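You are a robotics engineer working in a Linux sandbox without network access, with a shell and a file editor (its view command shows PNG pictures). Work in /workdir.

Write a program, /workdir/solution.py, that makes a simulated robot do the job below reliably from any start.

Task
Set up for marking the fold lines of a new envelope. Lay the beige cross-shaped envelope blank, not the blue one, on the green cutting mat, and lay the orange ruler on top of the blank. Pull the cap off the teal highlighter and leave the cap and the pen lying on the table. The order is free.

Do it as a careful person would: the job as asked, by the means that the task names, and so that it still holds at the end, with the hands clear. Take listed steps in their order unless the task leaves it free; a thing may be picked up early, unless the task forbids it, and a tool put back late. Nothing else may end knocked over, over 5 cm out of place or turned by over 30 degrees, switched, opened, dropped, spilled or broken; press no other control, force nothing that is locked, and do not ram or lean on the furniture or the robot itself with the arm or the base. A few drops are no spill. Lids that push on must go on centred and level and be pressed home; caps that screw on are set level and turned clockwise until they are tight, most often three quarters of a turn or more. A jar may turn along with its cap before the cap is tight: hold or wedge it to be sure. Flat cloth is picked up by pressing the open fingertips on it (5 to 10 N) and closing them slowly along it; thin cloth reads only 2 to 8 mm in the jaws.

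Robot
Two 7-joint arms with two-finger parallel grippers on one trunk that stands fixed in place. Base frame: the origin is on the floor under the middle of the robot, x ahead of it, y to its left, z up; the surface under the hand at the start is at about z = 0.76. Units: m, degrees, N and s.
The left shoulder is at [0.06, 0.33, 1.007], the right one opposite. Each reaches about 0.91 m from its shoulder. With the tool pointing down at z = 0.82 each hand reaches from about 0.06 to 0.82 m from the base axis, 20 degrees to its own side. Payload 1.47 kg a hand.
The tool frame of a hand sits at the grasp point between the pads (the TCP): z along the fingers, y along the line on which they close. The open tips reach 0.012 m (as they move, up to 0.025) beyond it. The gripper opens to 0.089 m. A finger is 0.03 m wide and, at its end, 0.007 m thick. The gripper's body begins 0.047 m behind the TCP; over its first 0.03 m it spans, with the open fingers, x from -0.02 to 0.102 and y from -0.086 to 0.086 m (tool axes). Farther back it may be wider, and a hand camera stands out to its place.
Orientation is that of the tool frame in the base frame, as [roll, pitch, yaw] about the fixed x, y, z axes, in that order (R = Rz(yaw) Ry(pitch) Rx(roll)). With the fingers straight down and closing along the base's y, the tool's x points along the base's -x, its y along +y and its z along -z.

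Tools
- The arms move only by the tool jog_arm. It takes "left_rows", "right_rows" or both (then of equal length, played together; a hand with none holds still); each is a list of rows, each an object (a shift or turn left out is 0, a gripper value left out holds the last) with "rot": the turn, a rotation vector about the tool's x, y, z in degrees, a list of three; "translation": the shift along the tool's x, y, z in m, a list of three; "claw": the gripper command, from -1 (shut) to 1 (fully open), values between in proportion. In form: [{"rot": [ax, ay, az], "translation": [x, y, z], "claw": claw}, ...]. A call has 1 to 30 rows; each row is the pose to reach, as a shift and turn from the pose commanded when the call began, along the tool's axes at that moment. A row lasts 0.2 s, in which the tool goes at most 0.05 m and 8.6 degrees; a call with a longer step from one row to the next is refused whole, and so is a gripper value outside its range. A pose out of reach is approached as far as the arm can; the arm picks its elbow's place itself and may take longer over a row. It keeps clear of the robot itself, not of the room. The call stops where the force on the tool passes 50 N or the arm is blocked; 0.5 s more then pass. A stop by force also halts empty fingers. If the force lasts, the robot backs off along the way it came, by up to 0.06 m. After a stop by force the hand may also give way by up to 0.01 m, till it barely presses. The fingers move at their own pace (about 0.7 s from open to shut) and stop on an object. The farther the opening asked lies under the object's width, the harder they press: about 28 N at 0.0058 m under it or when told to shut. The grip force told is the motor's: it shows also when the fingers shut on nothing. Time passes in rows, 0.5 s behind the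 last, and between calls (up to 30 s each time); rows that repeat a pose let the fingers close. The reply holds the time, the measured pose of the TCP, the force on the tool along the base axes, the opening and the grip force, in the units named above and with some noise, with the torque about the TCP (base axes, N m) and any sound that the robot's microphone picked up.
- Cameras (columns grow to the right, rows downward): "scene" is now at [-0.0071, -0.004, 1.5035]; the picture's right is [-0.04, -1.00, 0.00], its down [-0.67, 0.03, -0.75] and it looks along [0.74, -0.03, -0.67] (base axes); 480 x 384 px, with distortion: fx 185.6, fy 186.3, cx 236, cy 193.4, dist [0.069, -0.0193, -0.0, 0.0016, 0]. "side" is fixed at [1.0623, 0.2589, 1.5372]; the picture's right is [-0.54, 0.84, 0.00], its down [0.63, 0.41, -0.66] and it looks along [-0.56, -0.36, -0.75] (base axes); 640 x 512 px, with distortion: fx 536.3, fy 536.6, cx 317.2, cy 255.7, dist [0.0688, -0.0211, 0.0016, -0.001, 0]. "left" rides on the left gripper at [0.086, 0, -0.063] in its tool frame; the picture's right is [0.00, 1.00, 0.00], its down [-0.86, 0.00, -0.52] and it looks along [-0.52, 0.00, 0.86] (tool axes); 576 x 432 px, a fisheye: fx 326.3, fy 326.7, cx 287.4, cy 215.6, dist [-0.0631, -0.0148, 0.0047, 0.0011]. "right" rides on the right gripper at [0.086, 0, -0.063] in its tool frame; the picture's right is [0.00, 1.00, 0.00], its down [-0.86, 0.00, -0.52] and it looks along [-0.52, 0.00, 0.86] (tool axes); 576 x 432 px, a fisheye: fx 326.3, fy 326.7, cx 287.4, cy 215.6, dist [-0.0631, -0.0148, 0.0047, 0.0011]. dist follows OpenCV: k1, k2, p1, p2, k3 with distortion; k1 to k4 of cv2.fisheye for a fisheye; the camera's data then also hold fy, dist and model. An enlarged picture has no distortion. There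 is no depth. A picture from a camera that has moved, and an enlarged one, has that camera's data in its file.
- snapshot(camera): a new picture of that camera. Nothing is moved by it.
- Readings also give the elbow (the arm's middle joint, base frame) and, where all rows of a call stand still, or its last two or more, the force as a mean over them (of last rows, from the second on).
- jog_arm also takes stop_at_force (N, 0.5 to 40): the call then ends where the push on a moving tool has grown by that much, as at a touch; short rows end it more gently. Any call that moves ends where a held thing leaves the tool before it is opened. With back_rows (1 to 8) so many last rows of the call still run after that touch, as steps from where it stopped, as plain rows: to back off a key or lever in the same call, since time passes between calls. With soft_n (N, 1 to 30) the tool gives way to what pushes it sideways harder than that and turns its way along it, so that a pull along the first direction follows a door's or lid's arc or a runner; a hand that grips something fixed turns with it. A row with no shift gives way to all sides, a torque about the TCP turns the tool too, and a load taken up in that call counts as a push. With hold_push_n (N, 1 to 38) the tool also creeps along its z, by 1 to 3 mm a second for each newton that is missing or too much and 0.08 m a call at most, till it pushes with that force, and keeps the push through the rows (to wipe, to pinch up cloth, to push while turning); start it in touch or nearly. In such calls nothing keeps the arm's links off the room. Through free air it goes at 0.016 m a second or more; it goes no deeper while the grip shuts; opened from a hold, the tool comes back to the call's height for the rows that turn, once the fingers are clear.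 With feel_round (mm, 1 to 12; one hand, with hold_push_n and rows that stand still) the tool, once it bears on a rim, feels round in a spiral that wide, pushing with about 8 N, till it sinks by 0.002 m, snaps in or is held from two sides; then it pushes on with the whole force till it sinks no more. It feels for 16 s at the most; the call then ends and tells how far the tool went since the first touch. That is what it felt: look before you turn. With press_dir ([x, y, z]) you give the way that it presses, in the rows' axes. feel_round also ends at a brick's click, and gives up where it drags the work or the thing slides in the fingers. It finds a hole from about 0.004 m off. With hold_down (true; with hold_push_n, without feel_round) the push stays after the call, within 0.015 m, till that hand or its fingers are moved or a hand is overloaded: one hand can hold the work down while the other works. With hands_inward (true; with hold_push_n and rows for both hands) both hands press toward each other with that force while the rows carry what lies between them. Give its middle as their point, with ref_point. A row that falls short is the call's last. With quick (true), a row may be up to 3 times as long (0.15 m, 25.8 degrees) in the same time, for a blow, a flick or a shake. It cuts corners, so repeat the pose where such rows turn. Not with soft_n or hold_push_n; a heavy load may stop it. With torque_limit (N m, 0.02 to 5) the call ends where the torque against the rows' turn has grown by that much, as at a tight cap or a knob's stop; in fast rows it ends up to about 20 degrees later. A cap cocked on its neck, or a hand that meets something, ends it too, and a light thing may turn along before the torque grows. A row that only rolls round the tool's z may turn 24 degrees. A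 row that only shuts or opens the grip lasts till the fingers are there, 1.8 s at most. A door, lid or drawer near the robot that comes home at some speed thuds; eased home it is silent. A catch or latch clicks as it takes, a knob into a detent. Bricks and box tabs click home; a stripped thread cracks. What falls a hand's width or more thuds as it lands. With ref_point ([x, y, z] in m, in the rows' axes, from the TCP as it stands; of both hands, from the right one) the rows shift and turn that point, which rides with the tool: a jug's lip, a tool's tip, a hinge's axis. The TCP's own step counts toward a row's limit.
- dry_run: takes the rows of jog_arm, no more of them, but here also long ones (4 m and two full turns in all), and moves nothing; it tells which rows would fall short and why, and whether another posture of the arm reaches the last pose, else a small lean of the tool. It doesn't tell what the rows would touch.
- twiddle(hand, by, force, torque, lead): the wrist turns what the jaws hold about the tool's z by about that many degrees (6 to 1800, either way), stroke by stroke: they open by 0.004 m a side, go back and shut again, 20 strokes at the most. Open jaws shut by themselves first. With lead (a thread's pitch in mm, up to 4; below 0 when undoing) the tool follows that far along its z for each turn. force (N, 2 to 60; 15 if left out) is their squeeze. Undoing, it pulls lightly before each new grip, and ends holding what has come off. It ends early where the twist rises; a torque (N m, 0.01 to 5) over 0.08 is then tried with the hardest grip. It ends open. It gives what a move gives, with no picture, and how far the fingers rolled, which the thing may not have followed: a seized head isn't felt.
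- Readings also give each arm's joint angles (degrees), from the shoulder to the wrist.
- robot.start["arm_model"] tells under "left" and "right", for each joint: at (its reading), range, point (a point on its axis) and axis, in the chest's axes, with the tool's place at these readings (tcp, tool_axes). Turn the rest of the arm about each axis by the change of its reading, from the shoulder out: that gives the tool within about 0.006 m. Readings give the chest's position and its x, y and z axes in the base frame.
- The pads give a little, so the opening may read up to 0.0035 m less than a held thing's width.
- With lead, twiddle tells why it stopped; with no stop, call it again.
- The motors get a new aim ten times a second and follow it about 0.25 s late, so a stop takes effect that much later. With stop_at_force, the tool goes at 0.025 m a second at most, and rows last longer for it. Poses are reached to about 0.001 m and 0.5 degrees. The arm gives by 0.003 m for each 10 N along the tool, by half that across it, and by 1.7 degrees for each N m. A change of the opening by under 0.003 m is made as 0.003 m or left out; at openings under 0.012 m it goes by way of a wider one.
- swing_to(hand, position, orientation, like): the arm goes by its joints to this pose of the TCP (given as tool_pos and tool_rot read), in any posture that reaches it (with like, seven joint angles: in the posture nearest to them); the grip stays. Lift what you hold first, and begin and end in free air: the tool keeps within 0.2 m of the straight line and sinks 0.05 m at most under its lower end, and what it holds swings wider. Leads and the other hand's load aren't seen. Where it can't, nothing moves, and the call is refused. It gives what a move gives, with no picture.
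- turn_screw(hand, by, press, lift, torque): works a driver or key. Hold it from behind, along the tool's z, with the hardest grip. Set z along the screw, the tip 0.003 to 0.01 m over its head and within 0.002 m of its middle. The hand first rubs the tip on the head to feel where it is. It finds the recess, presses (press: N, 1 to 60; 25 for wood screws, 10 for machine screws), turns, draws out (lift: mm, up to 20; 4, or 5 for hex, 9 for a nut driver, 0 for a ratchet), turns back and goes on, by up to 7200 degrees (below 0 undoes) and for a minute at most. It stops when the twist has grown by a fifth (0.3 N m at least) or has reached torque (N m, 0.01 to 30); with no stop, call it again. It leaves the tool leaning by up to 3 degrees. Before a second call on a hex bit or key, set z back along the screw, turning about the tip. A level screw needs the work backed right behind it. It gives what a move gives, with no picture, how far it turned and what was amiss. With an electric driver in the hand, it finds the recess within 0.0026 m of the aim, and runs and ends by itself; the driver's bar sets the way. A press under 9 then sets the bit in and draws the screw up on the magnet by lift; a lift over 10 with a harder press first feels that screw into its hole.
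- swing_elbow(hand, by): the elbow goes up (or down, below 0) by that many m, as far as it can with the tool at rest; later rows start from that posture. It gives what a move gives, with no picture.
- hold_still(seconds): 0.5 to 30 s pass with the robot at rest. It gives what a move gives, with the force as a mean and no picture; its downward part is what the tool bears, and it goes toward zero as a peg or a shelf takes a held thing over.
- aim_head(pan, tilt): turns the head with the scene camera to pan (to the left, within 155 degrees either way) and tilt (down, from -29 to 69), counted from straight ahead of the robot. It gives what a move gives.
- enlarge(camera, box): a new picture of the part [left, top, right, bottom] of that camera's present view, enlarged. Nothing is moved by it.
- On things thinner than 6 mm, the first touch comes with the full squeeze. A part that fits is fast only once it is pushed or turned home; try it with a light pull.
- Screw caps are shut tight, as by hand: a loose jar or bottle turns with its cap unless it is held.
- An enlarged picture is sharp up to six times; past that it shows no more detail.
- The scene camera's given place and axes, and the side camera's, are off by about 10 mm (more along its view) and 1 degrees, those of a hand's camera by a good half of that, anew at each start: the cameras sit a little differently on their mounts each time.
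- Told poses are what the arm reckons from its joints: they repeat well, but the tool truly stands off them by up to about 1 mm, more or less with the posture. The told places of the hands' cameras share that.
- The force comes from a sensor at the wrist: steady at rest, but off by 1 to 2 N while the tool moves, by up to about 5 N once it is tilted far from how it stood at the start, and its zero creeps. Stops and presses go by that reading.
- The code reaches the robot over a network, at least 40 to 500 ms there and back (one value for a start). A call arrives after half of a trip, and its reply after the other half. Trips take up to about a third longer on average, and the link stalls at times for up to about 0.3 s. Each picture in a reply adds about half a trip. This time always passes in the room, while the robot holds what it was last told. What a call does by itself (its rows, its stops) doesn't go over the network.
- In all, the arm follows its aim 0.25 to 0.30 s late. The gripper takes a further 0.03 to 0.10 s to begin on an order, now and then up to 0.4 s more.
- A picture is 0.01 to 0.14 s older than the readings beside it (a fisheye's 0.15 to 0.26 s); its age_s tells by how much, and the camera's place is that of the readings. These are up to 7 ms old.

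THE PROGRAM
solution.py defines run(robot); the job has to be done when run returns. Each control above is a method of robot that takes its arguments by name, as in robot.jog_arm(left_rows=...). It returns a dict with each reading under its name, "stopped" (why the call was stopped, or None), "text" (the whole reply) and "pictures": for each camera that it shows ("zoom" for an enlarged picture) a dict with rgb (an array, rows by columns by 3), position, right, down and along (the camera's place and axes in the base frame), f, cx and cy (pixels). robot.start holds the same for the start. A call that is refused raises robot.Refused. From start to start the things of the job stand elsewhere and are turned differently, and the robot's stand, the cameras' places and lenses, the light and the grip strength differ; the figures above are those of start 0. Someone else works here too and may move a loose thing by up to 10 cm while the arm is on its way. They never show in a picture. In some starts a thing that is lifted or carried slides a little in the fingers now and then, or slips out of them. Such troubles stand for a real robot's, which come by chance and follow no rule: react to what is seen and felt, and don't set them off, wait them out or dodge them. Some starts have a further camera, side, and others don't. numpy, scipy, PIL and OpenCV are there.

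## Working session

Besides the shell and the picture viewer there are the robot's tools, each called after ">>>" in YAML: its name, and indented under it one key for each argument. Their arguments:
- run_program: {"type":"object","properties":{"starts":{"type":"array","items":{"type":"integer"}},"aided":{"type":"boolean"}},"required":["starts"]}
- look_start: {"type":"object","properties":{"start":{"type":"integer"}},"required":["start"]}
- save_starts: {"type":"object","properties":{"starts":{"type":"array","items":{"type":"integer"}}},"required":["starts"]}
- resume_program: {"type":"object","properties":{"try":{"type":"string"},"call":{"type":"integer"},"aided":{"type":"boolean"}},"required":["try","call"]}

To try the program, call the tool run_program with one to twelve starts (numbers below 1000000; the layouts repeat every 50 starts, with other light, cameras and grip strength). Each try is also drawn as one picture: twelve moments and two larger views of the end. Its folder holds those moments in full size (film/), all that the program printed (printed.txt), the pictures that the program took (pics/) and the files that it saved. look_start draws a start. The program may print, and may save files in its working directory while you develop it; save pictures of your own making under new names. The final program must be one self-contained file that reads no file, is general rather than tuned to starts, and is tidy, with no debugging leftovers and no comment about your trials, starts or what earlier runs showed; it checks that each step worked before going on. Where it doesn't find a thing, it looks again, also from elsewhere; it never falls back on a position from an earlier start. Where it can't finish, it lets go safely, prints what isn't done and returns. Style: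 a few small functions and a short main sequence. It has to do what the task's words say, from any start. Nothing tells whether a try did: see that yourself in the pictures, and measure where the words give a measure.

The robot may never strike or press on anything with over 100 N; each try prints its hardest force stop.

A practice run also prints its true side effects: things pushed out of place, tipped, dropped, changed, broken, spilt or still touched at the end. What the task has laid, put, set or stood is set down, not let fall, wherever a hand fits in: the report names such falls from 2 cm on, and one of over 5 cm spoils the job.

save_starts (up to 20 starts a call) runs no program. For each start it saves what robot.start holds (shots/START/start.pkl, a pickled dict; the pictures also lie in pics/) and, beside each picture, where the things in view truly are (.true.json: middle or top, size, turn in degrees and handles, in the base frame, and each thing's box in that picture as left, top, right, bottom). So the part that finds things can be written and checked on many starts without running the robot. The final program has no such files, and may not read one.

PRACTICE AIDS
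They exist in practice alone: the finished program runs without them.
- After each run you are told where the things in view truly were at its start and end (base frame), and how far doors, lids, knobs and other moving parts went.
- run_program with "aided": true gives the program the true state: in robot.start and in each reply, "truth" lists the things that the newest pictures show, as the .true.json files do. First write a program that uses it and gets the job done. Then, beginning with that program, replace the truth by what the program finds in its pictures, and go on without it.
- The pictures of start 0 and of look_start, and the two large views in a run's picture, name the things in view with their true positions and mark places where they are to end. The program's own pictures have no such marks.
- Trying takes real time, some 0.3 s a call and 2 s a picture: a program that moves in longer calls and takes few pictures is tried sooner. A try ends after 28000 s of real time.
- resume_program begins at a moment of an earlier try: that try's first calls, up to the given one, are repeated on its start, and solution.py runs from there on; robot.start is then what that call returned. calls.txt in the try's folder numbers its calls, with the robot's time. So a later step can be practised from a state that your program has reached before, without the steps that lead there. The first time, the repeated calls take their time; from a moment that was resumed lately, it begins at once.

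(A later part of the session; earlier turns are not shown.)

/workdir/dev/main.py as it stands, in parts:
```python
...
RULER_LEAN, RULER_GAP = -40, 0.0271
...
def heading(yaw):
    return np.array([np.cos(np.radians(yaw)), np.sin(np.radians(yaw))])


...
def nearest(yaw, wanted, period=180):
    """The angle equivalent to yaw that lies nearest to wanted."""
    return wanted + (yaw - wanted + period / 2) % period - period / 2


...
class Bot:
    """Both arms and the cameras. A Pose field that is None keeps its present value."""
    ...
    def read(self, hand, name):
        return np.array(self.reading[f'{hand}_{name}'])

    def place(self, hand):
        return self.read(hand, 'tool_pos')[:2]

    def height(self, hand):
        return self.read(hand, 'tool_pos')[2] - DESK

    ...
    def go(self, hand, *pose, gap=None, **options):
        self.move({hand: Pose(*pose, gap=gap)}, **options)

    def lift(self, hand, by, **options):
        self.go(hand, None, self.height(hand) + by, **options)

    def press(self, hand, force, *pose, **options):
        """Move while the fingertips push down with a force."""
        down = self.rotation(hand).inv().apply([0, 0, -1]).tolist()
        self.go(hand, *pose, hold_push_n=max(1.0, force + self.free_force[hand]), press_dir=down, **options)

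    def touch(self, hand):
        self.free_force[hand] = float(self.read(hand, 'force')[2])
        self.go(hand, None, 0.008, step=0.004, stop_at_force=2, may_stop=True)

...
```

```bash
cd /workdir; cat dev/e8.py; echo -------; cat dev/dbg.py; ls runs | tail -20; ls dev
```

```text
def run(robot):
    bot = Bot(robot); h = 'right'; bot.turns[h] = (nearest(bot.turns[h][0], -180, 360), bot.turns[h][1])
    def s(tag):
        y = bot.turns[h][0]
        print(tag, round(1000 * bot.height(h), 1), bot.read(h, 'force')[2], 'M', round(bot.read(h, 'moment')[:2] @ heading(y), 2), round(1000 * bot.read(h, 'opening'), 1), bot.read(h, 'finger_force'),
              'side', round((bot.rotation(h) * tool_rotation(0, 0)).as_euler('ZXY', degrees=True)[1], 2), 'S' if bot.reading['stopped'] else '', end=' | ')
    s('start'); print(bot.read(h, 'joint angles'))
    bot.lift(h, .005, wait=2); s('free'); bot.free_force[h] = float(bot.read(h, 'force')[2]); bot.touch(h)
    for gap in (0.057, 0.048, 0.039):
        bot.press(h, 3, gap=gap, wait=1, may_stop=True); s(gap)
        bot.lift(h, 0.003)
    print()
    for push, closer in ((4, 0), (4, 0), (4, .0006), (7, 0), (7, 0), (10, 0), (10, 0), (14, 0)):
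        bot.press(h, push, gap=0.0315, wait=3, may_stop=True); s(push)
        bot.press(h, push, gap=RULER_GAP - closer, wait=1, may_stop=True); s('c'); print()
-------


_run, _locate, _survey, _land, _pinch = run, Bot.locate, survey, Bot.land, pinch_ruler
class Spy:
    def __init__(s, r): s.r = r; s.truth = []; s.start = r.start; s.Refused = r.Refused
    def __getattr__(s, k):
        f = getattr(s.r, k)
        def g(**kw):
            a = f(**kw)
            if a.get('truth') and k in ('snapshot', 'enlarge'): s.truth = a['truth']
            return a
        return g
def _true(bot, kind):
    T = {t['name']: t for t in bot.robot.truth}
    try:
        if kind == 'mat': return np.array(T['green mat']['top'][:2])
        if kind == 'ruler': return np.array(T['ruler']['centre'][:2])
        if kind == 'blank': return np.array(T['envelope blank']['centre'][:2])
        p = T['highlighter']; return np.array(p['centre'][:2]) - .0085 * heading(p['yaw'])
    except KeyError: return None
mm = lambda v: np.round(np.array(v) * 1000).astype(int).tolist()
def locate(self, hands, thing):
    out = []
    for h in hands:
        s = _locate(self, [h], thing); t = _true(self, thing.kind); out.append(s)
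        print(' %s%s' % (thing.kind[0], mm(s)), end='' if t is None else 'e%s' % mm(thing.centre + s - t))
    return np.mean(out, 0)
Bot.locate = locate
def survey(bot):
    s = _survey(bot)
    print('\nt%d' % bot.reading['time_s'], *['%s%d,%d,%d' % (t.kind[0], *mm(t.centre), round(t.yaw)) if t else None for t in list(s[:3]) + (s.pen or [None])])
    return s
def land(self, thing, goals):
    print('  land', {h[0]: (mm(g.place - thing.centre), round(g.yaw), g.lean) for h, g in goals.items()}, end='')
    return _land(self, thing, goals)
Bot.land = land
def pinch_ruler(bot, hand):
    t = bot.reading['time_s']; _pinch(bot, hand); print(' pinch %.0fs' % (bot.reading['time_s'] - t), bot.read(hand, 'finger_force'), end='')
def run(robot): _run(Spy(robot))
ATTEMPTS = 5
003_start0
004_start0
005_start0
005_start15
006_start0
007_start0
008_start0
009_start3
010_start10
011_start10
012_start10
013_start110
013_start60
014_start8
015_start0
015_start24
015_start8
016_start0
016_start24
016_start8
cam.py
col.py
col2.py
dbg.py
e1.py
e2.py
e3.py
e4.py
e5.py
e6.py
e7.py
e8.py
lay.py
lib.py
m.png
m1.png
m2.png
main.py
mont.py
reach.py
t1.py
t2.py
t3.py
tr.py
util.py
vis.py
```

>>> resume_program:
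  try: "016_start24"
  call: 56
  aided: true

```text
start 24: the program ran to its end; ended at 133 s after 24 calls; force stops 0; side effects: ruler is still touched; picture: runs/017_start24/film.png
truly, at the start (base frame, m): envelope blank middle [0.454, 0.267, 0.761], its own corners [[0.325, 0.338, 0.76], [0.307, 0.254, 0.76], [0.592, 0.2, 0.765], [0.607, 0.272, 0.765]], 100% lying open; green mat top [0.45, 0.001, 0.762], turned 0.0 degrees; ruler middle [0.755, -0.266, 0.761], turned -180.0 degrees; highlighter middle [0.42, -0.23, 0.768], turned -89.0 degrees; cutting mat middle [0.45, 0.0, 0.761], turned 0.0 degrees; highlighter cap middle [0.419, -0.183, 0.769], turned 91.0 degrees; glue nozzle middle [0.733, -0.34, 0.935], turned to 0.0 degrees (shut 0.0, open 180.0); long thin paper wedge middle [0.697, 0.169, 0.76], its own corners [[0.653, 0.192, 0.76], [0.649, 0.179, 0.76], [0.744, 0.151, 0.76], [0.743, 0.155, 0.76]], 100% lying open; long wide paper wedge middle [0.71, 0.176, 0.76], its own corners [[0.666, 0.208, 0.761], [0.653, 0.194, 0.76], [0.76, 0.151, 0.761], [0.666, 0.208, 0.761]], 100% lying open; finished envelope middle [0.617, -0.441, 0.761], its own corners [[0.505, -0.406, 0.76], [0.511, -0.492, 0.76], [0.594, -0.48, 0.761], [0.589, -0.406, 0.761]], 52% lying open; glue bottle middle [0.733, -0.34, 0.842], turned -90.0 degrees; paper scrap middle [0.731, 0.172, 0.76], its own corners [[0.725, 0.176, 0.76], [0.725, 0.176, 0.76], [0.733, 0.167, 0.76], [0.733, 0.178, 0.76]], 100% lying open; paper scrap middle [0.729, 0.192, 0.76], its own corners [[0.722, 0.196, 0.76], [0.714, 0.187, 0.76], [0.74, 0.193, 0.76], [0.74, 0.193, 0.76]], 100% lying open; paper strip middle [0.731, 0.184, 0.76], its own corners [[0.703, 0.184, 0.76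], [0.703, 0.184, 0.76], [0.754, 0.184, 0.76], [0.738, 0.191, 0.76]], 100% lying open; right table drawer middle [0.437, -0.37, 0.664], slid to 0.0 (shut 0.0, open 0.31); paper strip middle [0.736, 0.216, 0.76], its own corners [[0.716, 0.233, 0.76], [0.743, 0.192, 0.76], [0.758, 0.201, 0.76], [0.727, 0.239, 0.76]], 100% lying open
truly, at the end (base frame, m): envelope blank middle [0.447, -0.005, 0.763], its own corners [[0.305, 0.038, 0.763], [0.305, -0.048, 0.763], [0.595, -0.042, 0.763], [0.595, 0.032, 0.763]], 100% lying open; green mat top [0.45, 0.0, 0.762], turned 0.0 degrees; ruler middle [0.845, -0.267, 0.761], turned -180.0 degrees; highlighter middle [0.42, -0.23, 0.768], turned -89.0 degrees; bone folder middle [0.825, -0.375, 0.763], turned -8.0 degrees; rubber stamp middle [1.025, -0.21, 0.774], turned -82.0 degrees; glue bottle middle [0.733, -0.34, 0.842], turned -90.0 degrees; eraser middle [0.975, -0.4, 0.765], turned -70.0 degrees; pencil middle [0.84, -0.432, 0.764], turned -4.0 degrees; pen pot middle [1.08, -0.33, 0.809], turned -90.0 degrees; glue nozzle middle [0.733, -0.34, 0.935], turned to 0.0 degrees (shut 0.0, open 180.0); ink pad middle [1.05, -0.1, 0.766], turned -90.0 degrees; ink pad lid middle [1.052, -0.1, 0.774], turned to -0.0 degrees (shut 0.0, open 125.0); paper strip middle [0.87, -0.023, 0.76], its own corners [[0.862, 0.0, 0.76], [0.864, -0.046, 0.76], [0.877, -0.046, 0.76], [0.875, 0.0, 0.76]], 100% lying open; finished envelope middle [0.617, -0.441, 0.761], its own corners [[0.505, -0.406, 0.76], [0.511, -0.492, 0.76], [0.594, -0.48, 0.761], [0.589, -0.406, 0.761]], 52% lying open; paper scrap middle [1.02, 0.05, 0.76], its own corners [[1.016, 0.061, 0.76], [1.016, 0.037, 0.76], [1.027, 0.052, 0.76], [1.027, 0.052, 0.76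]], 100% lying open
truly, parts that move: glue nozzle turns from 0 (shut) to 180 (open) degrees: 0 at the start, 0 to 0 on the way, 0 at the end; right table drawer slides from 0 (shut) to 310 (open) mm: 0 at the start, 0 to 0 on the way, 0 at the end; left table drawer slides from 0 (shut) to 310 (open) mm: 0 at the start, 0 to 0 on the way, 0 at the end; ink pad lid turns from 0 (shut) to 125 (open) degrees: -0 at the start, -0 to -0 on the way, -0 at the end
start 24.6 0.8 M -0.08 66.0 0.1 side 0.23  | [  2.1  65.5   3.1  63.  -20.4  12.1  20.2]
free 29.5 0.3 M -0.09 66.0 0.1 side -0.23  | 0.057 26.0 3.3 M -0.1 56.7 0.2 side 0.0  | 0.048 27.2 0.9 M -0.04 48.1 0.0 side -0.31  | 0.039 28.8 2.5 M -0.05 38.7 0.1 side 0.23  | 
4 30.0 4.1 M -0.02 32.0 0.8 side 0.0  | c 30.2 4.0 M 0.03 27.3 0.6 side 0.23  | 
4 29.8 4.6 M -0.01 31.7 0.5 side -0.15  | c 29.8 4.9 M 0.01 27.6 0.8 side 0.08  | 
4 29.6 3.8 M -0.03 31.7 0.0 side 0.15  | c 29.8 4.0 M -0.01 27.3 1.3 side -0.15  | 
7 29.0 6.4 M 0.03 32.5 0.5 side 0.0  | c 29.4 7.5 M 0.08 27.6 0.7 side 0.38  | 
7 29.1 6.6 M 0.03 32.0 0.0 side -0.23  | c 29.4 8.5 M 0.07 27.3 0.9 side 0.08  | 
10 28.9 9.4 M 0.11 31.7 0.9 side 0.0  | c 29.2 10.8 M 0.12 27.6 1.5 side -0.08  | 
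10 28.8 9.7 M 0.07 32.0 1.2 side 0.23  | c 29.1 10.8 M 0.13 27.6 1.7 side 0.0  | 
14 28.3 13.6 M 0.05 32.5 2.0 side -0.23  | c 28.6 13.7 M 0.1 28.3 1.3 side 0.15  |
```

View /workdir/runs/017_start24/film.png

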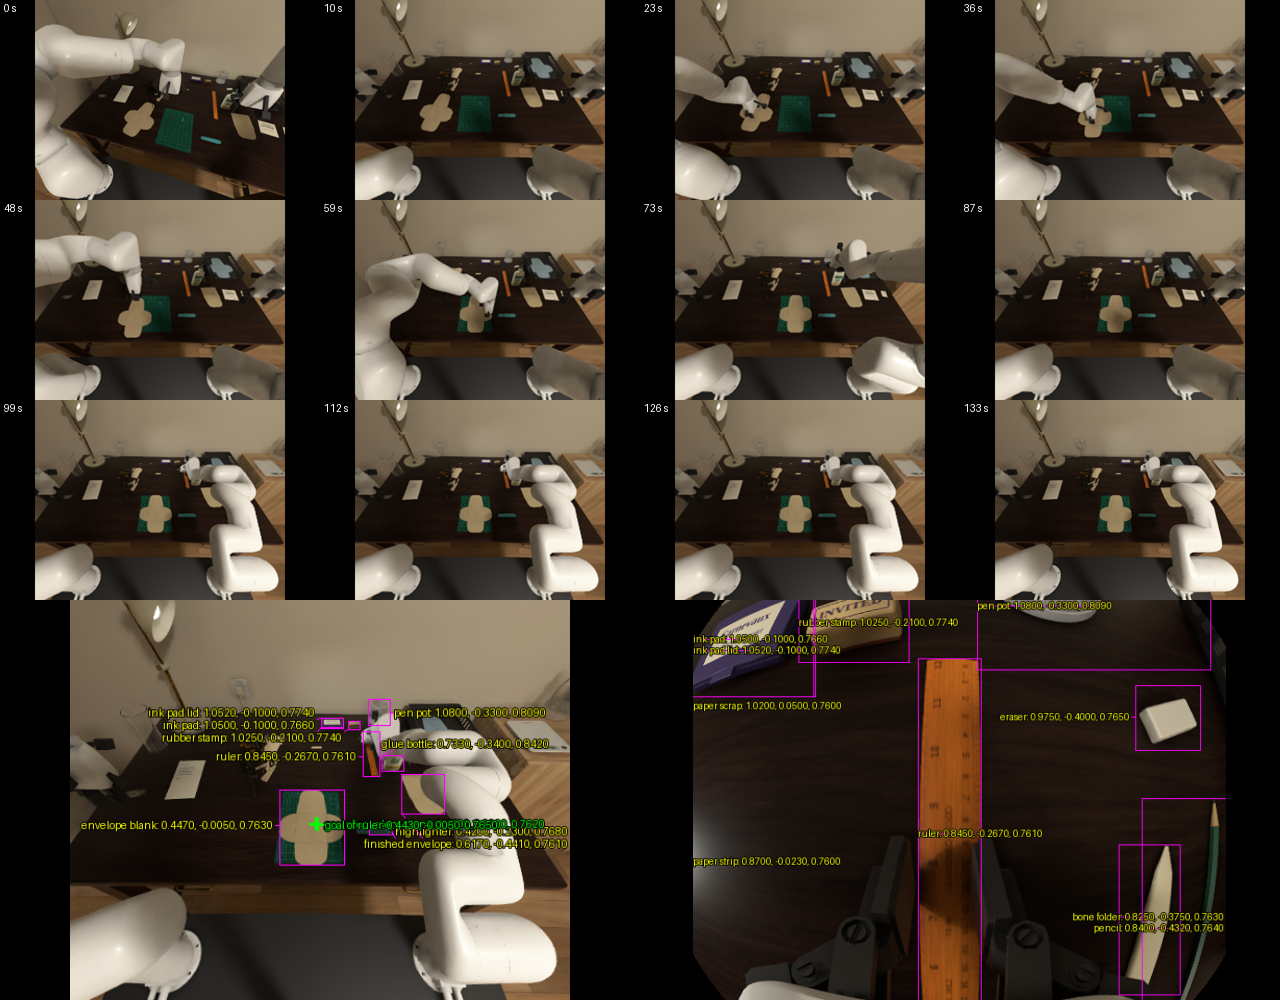

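```bash
cd /workdir; cat runs/016_start24/printed.txt; sed -n 40,110p runs/016_start24/calls.txt | cut -c1-200; ls runs/016_start24/pics runs/017_start24/*; tail -30 runs/014_start8/printed.txt
```

```text
t8 m450,23,0 b462,297,-11 r756,-248,1 p418,-206,90
 m[2, -32]e[2, -10]  land {'l': ([-17, 23], 79, 0)} b[-2, -40]e[6, -10] b[0, -36]e[8, -6]
t42 m450,22,0 b417,162,-1 r756,-248,1 p418,-206,90
  land {'l': ([-19, -68], 89, 0)} b[4, -36]e[7, -9] b[2, -34]e[5, -7]
t68 m450,23,0 b450,18,1 r756,-248,1 p418,-205,90
  land {'r': ([-120, -1], -179, -40)} r[2, -10]e[3, 8] r[84, -18]e[-2, 7]Setback while laying the ruler on the blank: the ruler has moved

t86 m450,23,0 b450,18,1 r846,-255,0 p418,-205,90
  land {'r': ([30, 0], -180, -40)} r[0, -10]e[4, 8] r[0, -10]e[4, 8]Setback while laying the ruler on the blank: the fingers found no hold on the ruler

t139 m450,23,0 b450,18,1 r849,-247,0 p418,-206,90
  land {'r': ([30, 0], -180, -40)} r[0, -12]e[5, 6] r[-2, -12]e[3, 6]Setback while laying the ruler on the blank: the fingers found no hold on the ruler

t191 m450,23,0 b450,18,1 r849,-240,1 p418,-206,90
  land {'r': ([30, 1], -179, -40)} r[0, -12]e[4, 6] r[-2, -12]e[2, 6]Setback while laying the ruler on the blank: the fingers found no hold on the ruler

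t241 m450,23,0 b450,18,0 r850,-234,2 p418,-206,90
  land {'r': ([30, 1], -178, -40)} r[-2, -12]e[2, 6] r[-2, -12]e[2, 6] pinch 24s 6.6 b[6, -16]e[9, 7]
t303 m450,23,0 b454,20,1 r456,26,2 p418,-205,90
  land {'l': ([0, 50], 270, 20), 'r': ([0, -50], -270, 20)} p[0, 0]e[-2, 17] p[6, -16]e[4, 1]
t331 m450,23,0 b454,20,1 r456,26,1 p416,-293,89 p421,-167,-88
All done.
40 73.3 s jog_arm
41 75.7 s jog_arm
42 76.0 s snapshot
43 77.6 s jog_arm
44 79.7 s jog_arm
45 79.9 s snapshot
46 81.3 s jog_arm
47 83.7 s jog_arm
48 86.5 s jog_arm
49 87.8 s aim_head
50 88.0 s enlarge
51 92.9 s jog_arm
52 95.3 s jog_arm
53 95.5 s snapshot
54 97.3 s jog_arm
55 99.4 s jog_arm
56 99.6 s snapshot
57 101.0 s jog_arm
58 102.8 s jog_arm
59 104.0 s jog_arm
60 105.1 s jog_arm
61 106.4 s jog_arm
62 107.4 s jog_arm
63 109.0 s jog_arm
64 110.2 s jog_arm
65 111.8 s jog_arm
66 113.0 s jog_arm
67 114.5 s jog_arm
68 116.3 s jog_arm
69 117.9 s jog_arm
70 119.1 s jog_arm
71 120.8 s jog_arm
72 122.0 s jog_arm
73 123.6 s jog_arm
74 124.8 s jog_arm
75 126.4 s jog_arm
76 127.7 s jog_arm
77 129.3 s jog_arm
78 130.5 s jog_arm
79 132.1 s jog_arm
80 134.5 s jog_arm
81 139.1 s jog_arm
82 140.3 s aim_head
83 140.6 s enlarge
84 145.4 s jog_arm
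85 147.2 s jog_arm
86 147.5 s snapshot
87 149.9 s jog_arm
88 151.9 s jog_arm
89 152.2 s snapshot
90 153.6 s jog_arm
91 155.4 s jog_arm
92 156.6 s jog_arm
93 157.6 s jog_arm
94 158.8 s jog_arm
95 160.1 s jog_arm
96 161.7 s jog_arm
97 163.0 s jog_arm
98 164.6 s jog_arm
99 165.8 s jog_arm
100 167.4 s jog_arm
101 168.6 s jog_arm
102 170.2 s jog_arm
103 171.5 s jog_arm
104 173.1 s jog_arm
105 174.3 s jog_arm
106 175.9 s jog_arm
107 177.1 s jog_arm
108 178.7 s jog_arm
109 179.9 s jog_arm
110 181.5 s jog_arm
runs/017_start24/calls.txt
runs/017_start24/film.png
runs/017_start24/printed.txt
runs/017_start24/solution.py

runs/016_start24/pics:
000_left.json
000_left.png
000_right.json
000_right.png
000_scene.json
000_scene.png
000_side.json
000_side.png
006_zoom.json
006_zoom.png
009_left.json
009_left.png
013_left.json
013_left.png
017_left.json
017_left.png
025_zoom.json
025_zoom.png
033_zoom.json
033_zoom.png
037_left.json
037_left.png
041_left.json
041_left.png
050_zoom.json
050_zoom.png
054_right.json
054_right.png
058_right.json
058_right.png
064_zoom.json
064_zoom.png
068_right.json
068_right.png
072_right.json
072_right.png
105_zoom.json
105_zoom.png
109_right.json
109_right.png
112_right.json
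112_right.png
143_zoom.json
143_zoom.png
147_right.json
147_right.png
150_right.json
150_right.png
180_zoom.json
180_zoom.png
184_right.json
184_right.png
187_right.json
187_right.png
212_right.json
212_right.png
221_zoom.json
221_zoom.png
225_left.json
225_left.png
226_right.json
226_right.png
239_zoom.json
239_zoom.png

runs/017_start24/film:
00_0s.png
01_10s.png
02_23s.png
03_36s.png
04_48s.png
05_59s.png
06_73s.png
07_87s.png
08_99s.png
09_112s.png
10_126s.png
11_133s.png

runs/017_start24/pics:
073_right.json
073_right.png
0 -40 6.3 | 0.784 6.8 [ 0.639 -0.131  0.785] 39.0 [0, [0.783, 0.787]]
0.02 -40 5.7 | 0.785 5.1 [ 0.641 -0.13   0.785] 39.0 [0, [0.782, 0.787]]
-0.02 -40 0.2 5.1 | 0.784 5.7 [ 0.64  -0.13   0.784] 39.0 [1, [0.782, 0.787]]
0.04 -40 6.8 | 0.784 6.0 [ 0.64  -0.13   0.784] 39.0 [0, [0.782, 0.786]]
-0.04 -40 0.2 7.2 | 0.784 6.6 [ 0.639 -0.131  0.784] 39.0 [1, [0.781, 0.786]]
0.06 -40 6.0 | 0.784 6.1 [ 0.64  -0.131  0.783] 38.0 [1, [0.778, 0.788]]
0.09 -40 7.2 | 0.778 7.5 [ 0.64  -0.13   0.777] 39.0 [5, [0.763, 0.792]]
0.12 -40 6.3 | 0.776 6.4 [ 0.641 -0.131  0.776] 38.0 [5, [0.76, 0.791]]
0 -20 0.4 0.6 5.9 | 0.784 6.3 [ 0.64  -0.13   0.784] 39.0 [0, [0.782, 0.786]]
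0.02 -20 0.1 5.3 | 0.784 5.8 [ 0.64  -0.129  0.784] 39.0 [0, [0.781, 0.786]]
-0.02 -20 4.9 | 0.784 5.1 [ 0.64  -0.13   0.784] 39.0 [1, [0.781, 0.787]]
0.04 -20 5.8 | 0.779 5.2 [ 0.639 -0.13   0.779] 38.0 [7, [0.76, 0.799]]
-0.04 -20 5.8 | 0.784 6.0 [ 0.639 -0.132  0.784] 39.0 [1, [0.78, 0.787]]
0.06 -20 4.7 | 0.777 5.7 [ 0.64  -0.129  0.777] 39.0 [6, [0.76, 0.794]]
0.09 -20 0.6 7.0 | 0.775 6.6 [ 0.639 -0.13   0.775] 39.0 [5, [0.76, 0.79]]
0.12 -20 5.5 | 0.775 5.8 [ 0.64  -0.132  0.775] 39.0 [5, [0.76, 0.789]]
```

```bash
cd /workdir; python dev/mont.py 2 640 - runs/017_start24/pics/073_right.png runs/017_start24/film/11_133s.png runs/016_start24/pics/112_right.png runs/016_start24/pics/212_right.png; cat dev/mont.py; cat runs/017_start24/pics/073_right.json
```

```text
import sys
from PIL import Image, ImageDraw
# usage: mont.py cols width crop|- files...
cols=int(sys.argv[1]); w=int(sys.argv[2]); crop=sys.argv[3]; fs=sys.argv[4:]
ims=[]
for f in fs:
    m=Image.open(f).convert('RGB')
    if crop!='-': m=m.crop(tuple(int(v) for v in crop.split(',')))
    m=m.resize((w,int(m.height*w/m.width)),Image.LANCZOS)
    ImageDraw.Draw(m).text((3,3),'/'.join(f.split('/')[-3::2]),fill=(255,255,0))
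    ims.append(m)
h=max(m.height for m in ims)
W=Image.new('RGB',(w*cols,h*((len(ims)+cols-1)//cols)))
for i,m in enumerate(ims): W.paste(m,(w*(i%cols),h*(i//cols)))
W.save('/workdir/dev/m.png')
{"position": [0.9016, -0.2616, 0.888], "right": [0.0089, -1.0, 0.0042], "down": [-0.9882, -0.0095, -0.1533], "along": [0.1534, -0.0027, -0.9882], "f": 326.3, "cx": 287.4, "cy": 215.6, "fy": 326.7, "dist": [-0.0631, -0.0148, 0.0047, 0.0011], "model": "fisheye", "age_s": 0.224}
```

View /workdir/dev/m.png

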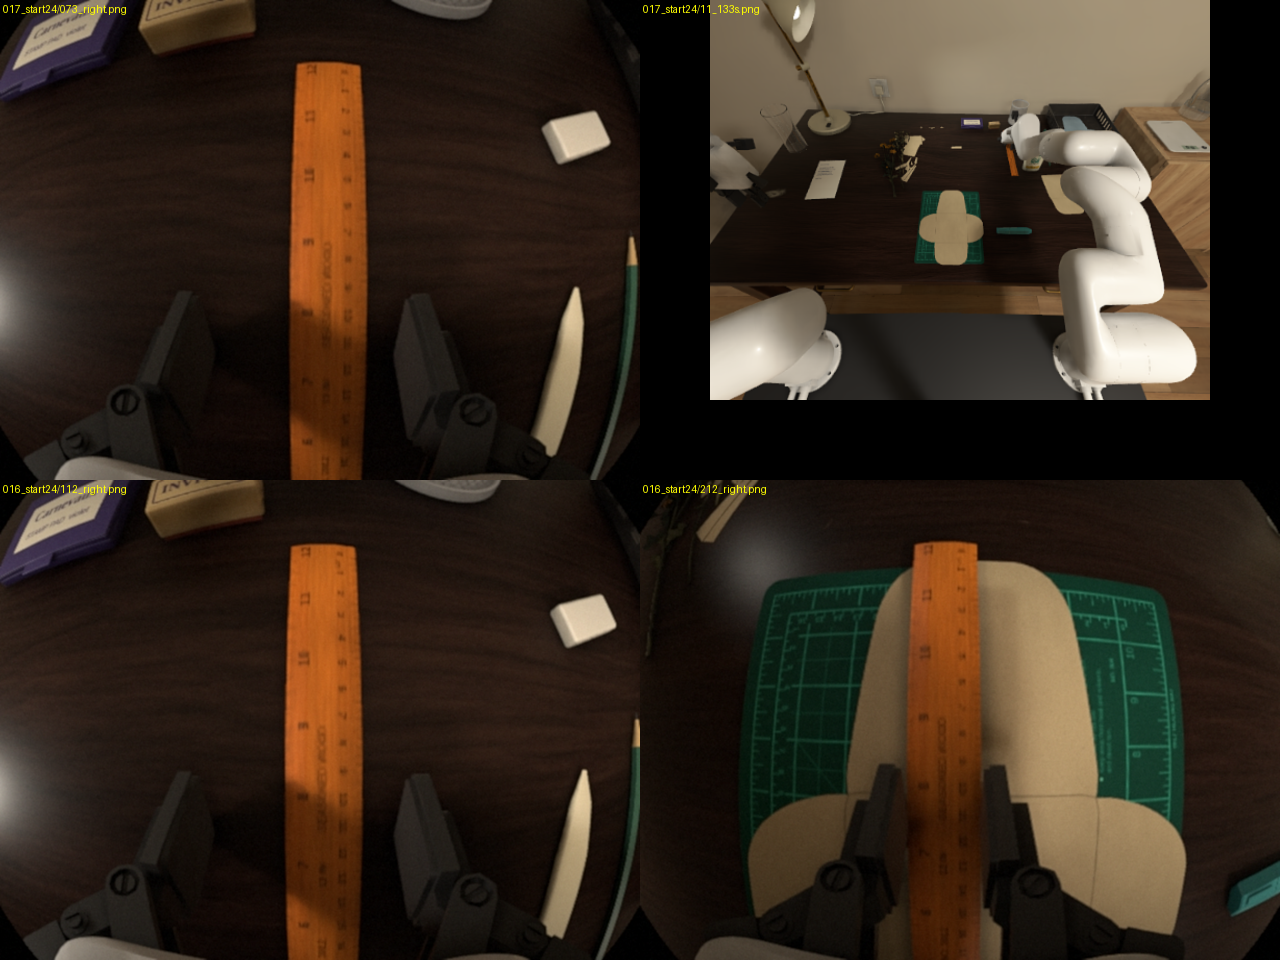

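```bash
cd /workdir; cat > dev/e9.py <<'EOF'


def run(robot):
    bot = Bot(robot); h = 'right'; bot.turns[h] = (nearest(bot.turns[h][0], -180, 360), bot.turns[h][1])
    def s(tag):
        y = bot.turns[h][0]
        print(tag, round(1000 * bot.height(h), 1), bot.read(h, 'force')[2], round(1000 * bot.read(h, 'opening'), 1), bot.read(h, 'finger_force'), 'S' if bot.reading['stopped'] else '', end=' | ')
    def ruler():
        a = robot.snapshot(camera=h); r = [t for t in a['truth'] if t['name'] == 'ruler'][0]
        return np.array(r['centre'])
    y = bot.turns[h][0]
    for off in (0.009, -0.009, 0.013, -0.013, 0.005, -0.005, 0.0):
        bot.go(h, None, 0.04, gap=0.066, step=0.01)
        c = ruler()
        bot.go(h, c[:2] - 0.02 * heading(y) + off * heading(y + 90), 0.04, step=.01, wait=1)
        bot.touch(h); print(off, end=': '); s('t')
        for gap in (0.057, 0.048, 0.039):
            bot.press(h, 3, gap=gap, wait=2, may_stop=True); s(gap)
        for k in range(3):
            bot.press(h, 4, gap=0.0315, wait=3, may_stop=True); s('o')
            bot.press(h, 4, gap=RULER_GAP, wait=1, may_stop=True); s('c')
            if bot.read(h, 'finger_force') > 3.5: break
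        c = ruler(); print('off', round(1000 * (bot.place(h) - c[:2]) @ heading(y + 90), 1))
        bot.go(h, None, bot.height(h) + .001, gap=0.044)
EOF
cat dev/main.py dev/e9.py > solution.py
```

```text
(no output)
```

>>> resume_program:
  try: "016_start24"
  call: 56
  aided: true

```text
start 24: the program ran to its end; ended at 222 s after 93 calls; force stops 0; side effects: none; picture: runs/018_start24/film.png
truly, at the start (base frame, m): envelope blank middle [0.454, 0.267, 0.761], its own corners [[0.325, 0.338, 0.76], [0.307, 0.254, 0.76], [0.592, 0.2, 0.765], [0.607, 0.272, 0.765]], 100% lying open; green mat top [0.45, 0.001, 0.762], turned 0.0 degrees; ruler middle [0.755, -0.266, 0.761], turned -180.0 degrees; highlighter middle [0.42, -0.23, 0.768], turned -89.0 degrees; cutting mat middle [0.45, 0.0, 0.761], turned 0.0 degrees; highlighter cap middle [0.419, -0.183, 0.769], turned 91.0 degrees; glue nozzle middle [0.733, -0.34, 0.935], turned to 0.0 degrees (shut 0.0, open 180.0); long thin paper wedge middle [0.697, 0.169, 0.76], its own corners [[0.653, 0.192, 0.76], [0.649, 0.179, 0.76], [0.744, 0.151, 0.76], [0.743, 0.155, 0.76]], 100% lying open; long wide paper wedge middle [0.71, 0.176, 0.76], its own corners [[0.666, 0.208, 0.761], [0.653, 0.194, 0.76], [0.76, 0.151, 0.761], [0.666, 0.208, 0.761]], 100% lying open; finished envelope middle [0.617, -0.441, 0.761], its own corners [[0.505, -0.406, 0.76], [0.511, -0.492, 0.76], [0.594, -0.48, 0.761], [0.589, -0.406, 0.761]], 52% lying open; glue bottle middle [0.733, -0.34, 0.842], turned -90.0 degrees; paper scrap middle [0.731, 0.172, 0.76], its own corners [[0.725, 0.176, 0.76], [0.725, 0.176, 0.76], [0.733, 0.167, 0.76], [0.733, 0.178, 0.76]], 100% lying open; paper scrap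 middle [0.729, 0.192, 0.76], its own corners [[0.722, 0.196, 0.76], [0.714, 0.187, 0.76], [0.74, 0.193, 0.76], [0.74, 0.193, 0.76]], 100% lying open; paper strip middle [0.731, 0.184, 0.76], its own corners [[0.703, 0.184, 0.76], [0.703, 0.184, 0.76], [0.754, 0.184, 0.76], [0.738, 0.191, 0.76]], 100% lying open; right table drawer middle [0.437, -0.37, 0.664], slid to 0.0 (shut 0.0, open 0.31); paper strip middle [0.736, 0.216, 0.76], its own corners [[0.716, 0.233, 0.76], [0.743, 0.192, 0.76], [0.758, 0.201, 0.76], [0.727, 0.239, 0.76]], 100% lying open
truly, at the end (base frame, m): envelope blank middle [0.447, -0.005, 0.763], its own corners [[0.305, 0.038, 0.763], [0.305, -0.048, 0.763], [0.595, -0.042, 0.763], [0.595, 0.032, 0.763]], 100% lying open; green mat top [0.45, 0.0, 0.762], turned 0.0 degrees; ruler middle [0.843, -0.267, 0.762], turned -180.0 degrees; highlighter middle [0.42, -0.23, 0.768], turned -89.0 degrees; bone folder middle [0.825, -0.375, 0.763], turned -8.0 degrees; glue bottle middle [0.731, -0.342, 0.842], turned -89.0 degrees; rubber stamp middle [1.025, -0.21, 0.774], turned -82.0 degrees; pencil middle [0.84, -0.432, 0.764], turned -4.0 degrees; eraser middle [0.975, -0.4, 0.765], turned -70.0 degrees; pen pot middle [1.08, -0.33, 0.809], turned -90.0 degrees; paper strip middle [0.87, -0.023, 0.76], its own corners [[0.862, 0.0, 0.76], [0.864, -0.046, 0.76], [0.877, -0.046, 0.76], [0.875, 0.0, 0.76]], 100% lying open; ink pad middle [1.05, -0.1, 0.766], turned -90.0 degrees; ink pad lid middle [1.052, -0.1, 0.774], turned to -0.0 degrees (shut 0.0, open 125.0); finished envelope middle [0.617, -0.441, 0.761], its own corners [[0.505, -0.406, 0.76], [0.511, -0.492, 0.76], [0.594, -0.48, 0.761], [0.589, -0.406, 0.761]], 52% lying open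; paper scrap middle [1.02, 0.05, 0.76], its own corners [[1.016, 0.061, 0.76], [1.016, 0.037, 0.76], [1.027, 0.052, 0.76], [1.027, 0.052, 0.76]], 100% lying open; envelope blank middle [0.964, -0.615, 0.764], its own corners [[0.823, -0.572, 0.764], [0.823, -0.658, 0.764], [1.113, -0.652, 0.764], [1.113, -0.578, 0.764]], 100% lying open
truly, parts that move: glue nozzle turns from 0 (shut) to 180 (open) degrees: 0 at the start, 0 to 0 on the way, 0 at the end; right table drawer slides from 0 (shut) to 310 (open) mm: 0 at the start, 0 to 0 on the way, 0 at the end; ink pad lid turns from 0 (shut) to 125 (open) degrees: -0 at the start, -0 to -0 on the way, -0 at the end
0.009: t 24.4 0.5 66.0 0.9 S | 0.057 26.1 2.7 57.2 0.8  | 0.048 26.9 4.4 48.9 0.6  | 0.039 27.9 3.6 38.7 0.4  | o 28.3 3.9 30.7 0.2  | c 28.3 3.9 27.3 1.2  | o 28.3 4.9 31.7 0.2  | c 28.5 4.3 27.3 0.0  | o 28.3 3.6 31.2 0.0  | c 28.6 3.9 27.3 0.0  | off 0.9
-0.009: t 24.3 0.5 66.3 0.0 S | 0.057 25.8 3.1 57.7 0.5  | 0.048 27.0 3.5 47.6 0.3  | 0.039 27.9 3.7 39.3 0.0  | o 28.3 4.4 31.7 0.8  | c 28.5 3.4 27.3 0.0  | o 28.4 3.7 31.2 0.0  | c 28.5 4.9 27.3 0.9  | o 28.3 2.8 31.2 0.1  | c 28.5 4.1 27.3 6.3  | off -0.2
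0.013: t 24.4 1.6 66.3 0.0 S | 0.057 25.7 3.0 57.7 0.5  | 0.048 27.1 4.1 47.6 0.2  | 0.039 27.8 3.8 38.7 0.1  | o 28.4 4.3 32.0 1.0  | c 28.6 4.7 27.3 5.2  | off 1.3
-0.013: t 24.4 0.8 66.0 0.1 S | 0.057 25.7 3.2 57.2 0.7  | 0.048 27.0 4.1 47.6 0.8  | 0.039 27.9 4.3 39.3 0.1  | o 28.2 3.6 31.2 0.5  | c 28.4 4.1 27.3 0.0  | o 28.1 5.6 31.2 0.2  | c 28.4 4.4 27.3 0.7  | o 28.1 4.2 31.2 0.0  | c 28.7 4.5 27.3 7.0  | off 0.6
0.005: t 24.5 0.7 66.3 0.0 S | 0.057 26.0 3.6 57.7 1.2  | 0.048 27.0 3.7 48.1 0.3  | 0.039 27.9 4.8 38.0 0.3  | o 28.4 4.8 31.2 0.3  | c 28.5 3.2 27.3 0.4  | o 28.3 4.5 31.2 0.1  | c 28.5 4.9 27.3 6.4  | off 0.4
-0.005: t 24.3 0.5 66.3 0.0 S | 0.057 25.7 3.7 57.7 0.6  | 0.048 27.0 3.9 47.6 0.0  | 0.039 27.6 5.4 38.0 1.0  | o 28.4 4.4 31.7 0.9  | c 28.4 4.3 27.6 0.1  | o 28.2 5.1 31.7 0.0  | c 28.4 4.2 27.3 4.9  | off 0.1
0.0: t 24.4 1.0 66.3 0.0 S | 0.057 25.9 3.2 57.7 0.5  | 0.048 27.0 3.5 48.4 0.0  | 0.039 28.0 4.3 38.7 0.7  | o 28.4 3.7 31.7 0.0  | c 28.7 5.3 27.3 6.3  | off 0.2
```

```bash
cd /workdir; cat dev/tr.py; cat dev/lay.py; cat dev/vis.py; cat dev/util.py; ls shots | tr '\n' ' '
```

```text
import json,glob,pickle,sys
def truth(n):
    T={}
    for f in sorted(glob.glob(f'/workdir/shots/{n}/pics/*.true.json')):
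        for t in json.load(open(f))['things']:
            T.setdefault(t['name'],t)
    return T
def start(n): return pickle.load(open(f'/workdir/shots/{n}/start.pkl','rb'))
if __name__=='__main__':
  for n in range(int(sys.argv[1]),int(sys.argv[2])):
    T=truth(n); s=start(n)
    print('==',n,list(s['pictures']),s['left_tool_pos'],s['right_tool_pos'],s['chest position'],s['head pan, tilt'])
    for k,t in T.items():
        if k in('ruler','highlighter','highlighter cap','cutting mat'): print('  ',k,t['centre'],t['size'],t['yaw'])
        elif 'blank' in k: print('  ',k,t['centre'],t['top_z'],t['own_corners'])
    print('   others:',[(k,t.get('centre',[0,0])[:2]) for k,t in T.items() if k not in('ruler','highlighter','highlighter cap','cutting mat') and 'blank' not in k and 'paper' not in k and 'green' not in k and 'nozzle' not in k])
import sys; sys.path.insert(0,'dev')
from util import *
im=np.full((700,900,3),255,np.uint8)
def px(p): return (int(450-p[1]*750),int(520-p[0]*750))
cv2.rectangle(im,px((-.15,-.111)),px((.15,.111)),(0,160,0),2)
cv2.rectangle(im,px((.283-.0185,-.34-.0385)),px((.283+.0185,-.34+.0385)),(0,0,0),-1)
for n in range(40):
    T=truth(n); M=np.array(T['green mat']['top'][:2]) if 'green mat' in T else np.array(T['cutting mat']['centre'][:2])
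    if 'ruler' not in T: print(n,'none'); continue
    R=np.array(T['ruler']['centre'][:2]); a=np.radians(T['ruler']['yaw']); d=np.array([np.cos(a),np.sin(a)])
    best=[]
    for S in ((.06,.33),(.06,-.33)):
        best.append(min(np.linalg.norm(R+s*.148*d-S) for s in(-1,1)))
    print(n,M.round(2),(R-M).round(2),T['ruler']['yaw']%180,np.round(best,2),T['ruler']['size'] if n%13==0 else '')
    c=(200,0,0) if min(best)>.67 else (0,0,200)
    cv2.line(im,px(R-M-.155*d),px(R-M+.155*d),c,1); cv2.putText(im,str(n),px(R-M),0,.4,c)
save(im)
s=start(0); am=s['arm_model']['right']; print(am.keys() if isinstance(am,dict) else type(am)); print(am)
import sys,glob,time; sys.path.insert(0,'/workdir/dev')
from util import loadpic, save
from tr import *
from main import *
def paint(pic,v,things=(),clutter=None):
    c,r=project(pic,np.dstack([GRID,np.full(GRID.shape[:2],DESK)]))
    im=cv2.remap(pic['rgb'],c,r,cv2.INTER_LINEAR); im=(255*(im/255.)**.7*.6).astype(np.uint8)
    if clutter is not None: im[clutter]=(200,0,200)
    for k,col in (('mat',(0,160,0)),('ruler',(255,120,0)),('blank',(200,200,120))): im[v.colours[k]]=col
    for t in things:
        if t: im[morph(t.mask,cv2.MORPH_GRADIENT,.006)]={'mat':(255,255,255),'blank':(0,0,255),'ruler':(255,0,0),'pen':(0,255,255)}[t.kind]
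    return np.ascontiguousarray(im[::-1,::-1])
def tile(ims,cols,scale):
    ims=[cv2.resize(i,None,fx=scale,fy=scale,interpolation=cv2.INTER_AREA) for i in ims]
    while len(ims)%cols: ims.append(ims[0]*0)
    save(np.vstack([np.hstack(ims[i:i+cols]) for i in range(0,len(ims),cols)]))
if __name__=='__main__':
    ims=[]
    for n in range(int(sys.argv[2]),int(sys.argv[3])):
        pic=start(n)['pictures'].get(sys.argv[1])
        v=View(pic,0.0887 if sys.argv[1]!='scene' else None)
        th=[find_mat(v),find_blank(v),find_ruler(v)]+(find_pen(v) or [])
        im=paint(pic,v,th); cv2.putText(im,str(n),(5,40),0,1.4,(255,255,255),3); ims.append(im)
    tile(ims,5,.42)
import sys,json; sys.path.insert(0,'/workdir/dev')
import numpy as np, cv2
from tr import *
exec(open('/workdir/dev/cam.py').read())
def loadpic(f):
    d=json.load(open(f.replace('.png','.json')))
    d={k:(np.array(v) if isinstance(v,list) else v) for k,v in d.items()}
    d['rgb']=cv2.imread(f)[...,::-1].copy(); return d
def show(im,box,res,gam=0.6):
    im=(255*(im/255.)**gam).astype(np.uint8)[::-1,::-1].copy()
    for x in np.arange(np.ceil(box[0]*10)/10,box[1],0.1):
        r=int((box[1]-x)/res); cv2.line(im,(0,r),(im.shape[1],r),(255,255,0),1); cv2.putText(im,'%.1f'%x,(2,r-2),0,0.4,(255,255,0))
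    for y in np.arange(np.ceil(box[2]*10)/10,box[3],0.1):
        c=int((box[3]-y)/res); cv2.line(im,(c,0),(c,12),(255,255,0),1); cv2.putText(im,'%.1f'%y,(c+2,22),0,0.4,(255,255,0))
    return im
def save(im,f='/workdir/dev/m.png'): cv2.imwrite(f,im[...,::-1])
0 1 10 11 12 13 14 15 16 17 18 19 2 20 21 22 23 24 25 26 27 28 29 3 30 31 32 33 34 35 36 37 38 39 4 5 6 7 8 9 
```

```bash
cd /workdir; python dev/lay.py | head -41
```

```text
0 [0.5 0. ] [ 0.33 -0.1 ] 92.0 [0.81 0.78] [0.31, 0.028, 0.003]
1 [0.45 0.05] [ 0.32 -0.03] 110.0 [0.68 0.79] 
2 [0.45 0.1 ] [ 0.34 -0.14] 10.0 [0.71 0.65] 
3 [0.45 0.  ] [ 0.24 -0.06] 112.0 [0.63 0.7 ] 
4 [0.5  0.05] [ 0.25 -0.11] 127.0 [0.66 0.71] 
5 [0.45 0.05] [ 0.35 -0.05] 93.0 [0.75 0.77] 
6 [0.5  0.05] [ 0.34 -0.2 ] 175.0 [0.78 0.66] 
7 [0.45 0.1 ] [ 0.24 -0.23] 174.0 [0.66 0.53] 
8 [0.4 0. ] [ 0.24 -0.13] 39.0 [0.73 0.48] 
9 [0.5 0.1] [ 0.19 -0.17] 174.0 [0.62 0.56] 
10 [0.4 0. ] [ 0.21 -0.08] 73.0 [0.65 0.52] 
11 [0.4 0. ] [ 0.26 -0.03] 51.0 [0.7  0.54] 
12 [0.45 0.  ] [ 0.3  -0.05] 58.0 [0.8  0.64] 
13 [0.45 0.05] [ 0.34 -0.09] 73.0 [0.81 0.71] [0.31, 0.028, 0.003]
14 [0.45 0.05] [ 0.21 -0.23] 0.0 [0.68 0.48] 
15 [0.4 0.1] [ 0.23 -0.22] 14.0 [0.65 0.46] 
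16 [0.45 0.05] [ 0.21 -0.22] 23.0 [0.72 0.48] 
17 [0.45 0.05] [ 0.21 -0.07] 75.0 [0.67 0.59] 
18 [0.4  0.05] [ 0.24 -0.09] 54.0 [0.69 0.53] 
19 [0.45 0.1 ] [ 0.24 -0.08] 39.0 [0.65 0.58] 
20 [0.45 0.1 ] [ 0.36 -0.16] 21.0 [0.76 0.65] 
21 [0.45 0.  ] [ 0.33 -0.2 ] 13.0 [0.8  0.58] 
22 [0.45 0.05] [ 0.26 -0.13] 72.0 [0.75 0.62] 
23 [0.45 0.  ] [ 0.4  -0.11] 165.0 [0.76 0.69] 
24 [0.45 0.  ] [ 0.3  -0.27] 0.0 [0.81 0.55] 
25 [0.45 0.05] [ 0.26 -0.11] 88.0 [0.7  0.66] 
26 [0.4  0.05] [ 0.39 -0.2 ] 160.0 [0.73 0.63] [0.31, 0.028, 0.003]
27 [0.5 0. ] [ 0.26 -0.01] 133.0 [0.65 0.74] 
28 [0.45 0.  ] [ 0.19 -0.07] 89.0 [0.63 0.59] 
29 [0.5 0. ] [ 0.31 -0.08] 7.0 [0.74 0.64] 
30 [0.45 0.1 ] [ 0.23 -0.03] 52.0 [0.65 0.6 ] 
31 [0.45 0.05] [ 0.25 -0.09] 35.0 [0.68 0.56] 
32 [0.45 0.1 ] [ 0.25 -0.1 ] 124.0 [0.6  0.72] 
33 [0.45 0.  ] [ 0.16 -0.16] 6.0 [0.65 0.44] 
34 [0.45 0.05] [ 0.29 -0.07] 86.0 [0.72 0.69] 
35 [0.45 0.05] [ 0.24 -0.2 ] 17.0 [0.71 0.5 ] 
36 [0.45 0.1 ] [ 0.32 -0.05] 104.0 [0.69 0.79] 
37 [0.45 0.1 ] [ 0.26 -0.08] 124.0 [0.6  0.74] 
38 [0.45 0.05] [ 0.24 -0.08] 111.0 [0.62 0.7 ] 
39 [0.45 0.05] [ 0.36 -0.16] 20.0 [0.78 0.63] [0.31, 0.028, 0.003]
dict_keys(['at', 'range', 'point', 'axis', 'slides', 'tcp', 'tool_axes'])
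```

View /workdir/dev/m.png

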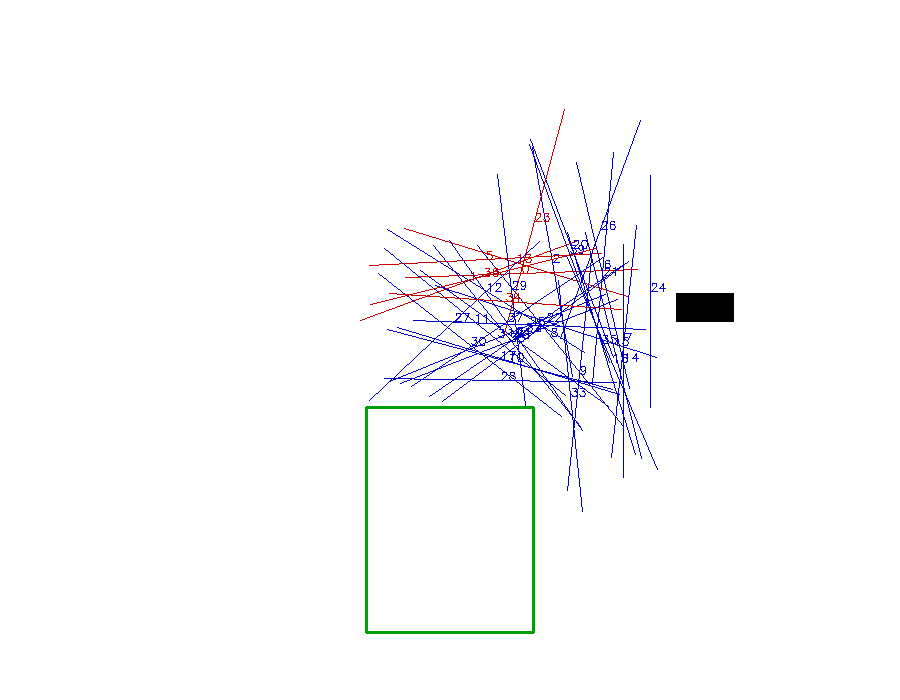

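```bash
cd /workdir; cat > dev/e9.py <<'EOF'


def run(robot):
    bot = Bot(robot); h = 'right'; bot.turns[h] = (nearest(bot.turns[h][0], -180, 360), bot.turns[h][1])
    def ruler():
        a = robot.snapshot(camera=h); r = [t for t in a['truth'] if t['name'] == 'ruler'][0]
        return np.array(r['centre'])
    y = bot.turns[h][0]
    for gap in (0.057, 0.048, 0.039):
        bot.press(h, 3, gap=gap, wait=2, may_stop=True)
    for g in (.0271, .0268, .0265, .0261, .0256, .025):
        print(g, end=': ')
        for k in range(6):
            bot.press(h, 4, gap=0.0315, wait=3, may_stop=True)
            bot.press(h, 4, gap=g, wait=1, may_stop=True)
            print(round(1000 * bot.read(h, 'opening'), 1), bot.read(h, 'finger_force'), end=' ')
            if bot.read(h, 'finger_force') > 3.5:
                bot.lift(h, .012, step=.005, may_stop=True); print('L', bot.read(h, 'finger_force'), ruler()[2], end=' '); bot.touch(h)
            print('|', end=' ')
        print()
EOF
cat dev/main.py dev/e9.py > solution.py
```

```text
(no output)
```

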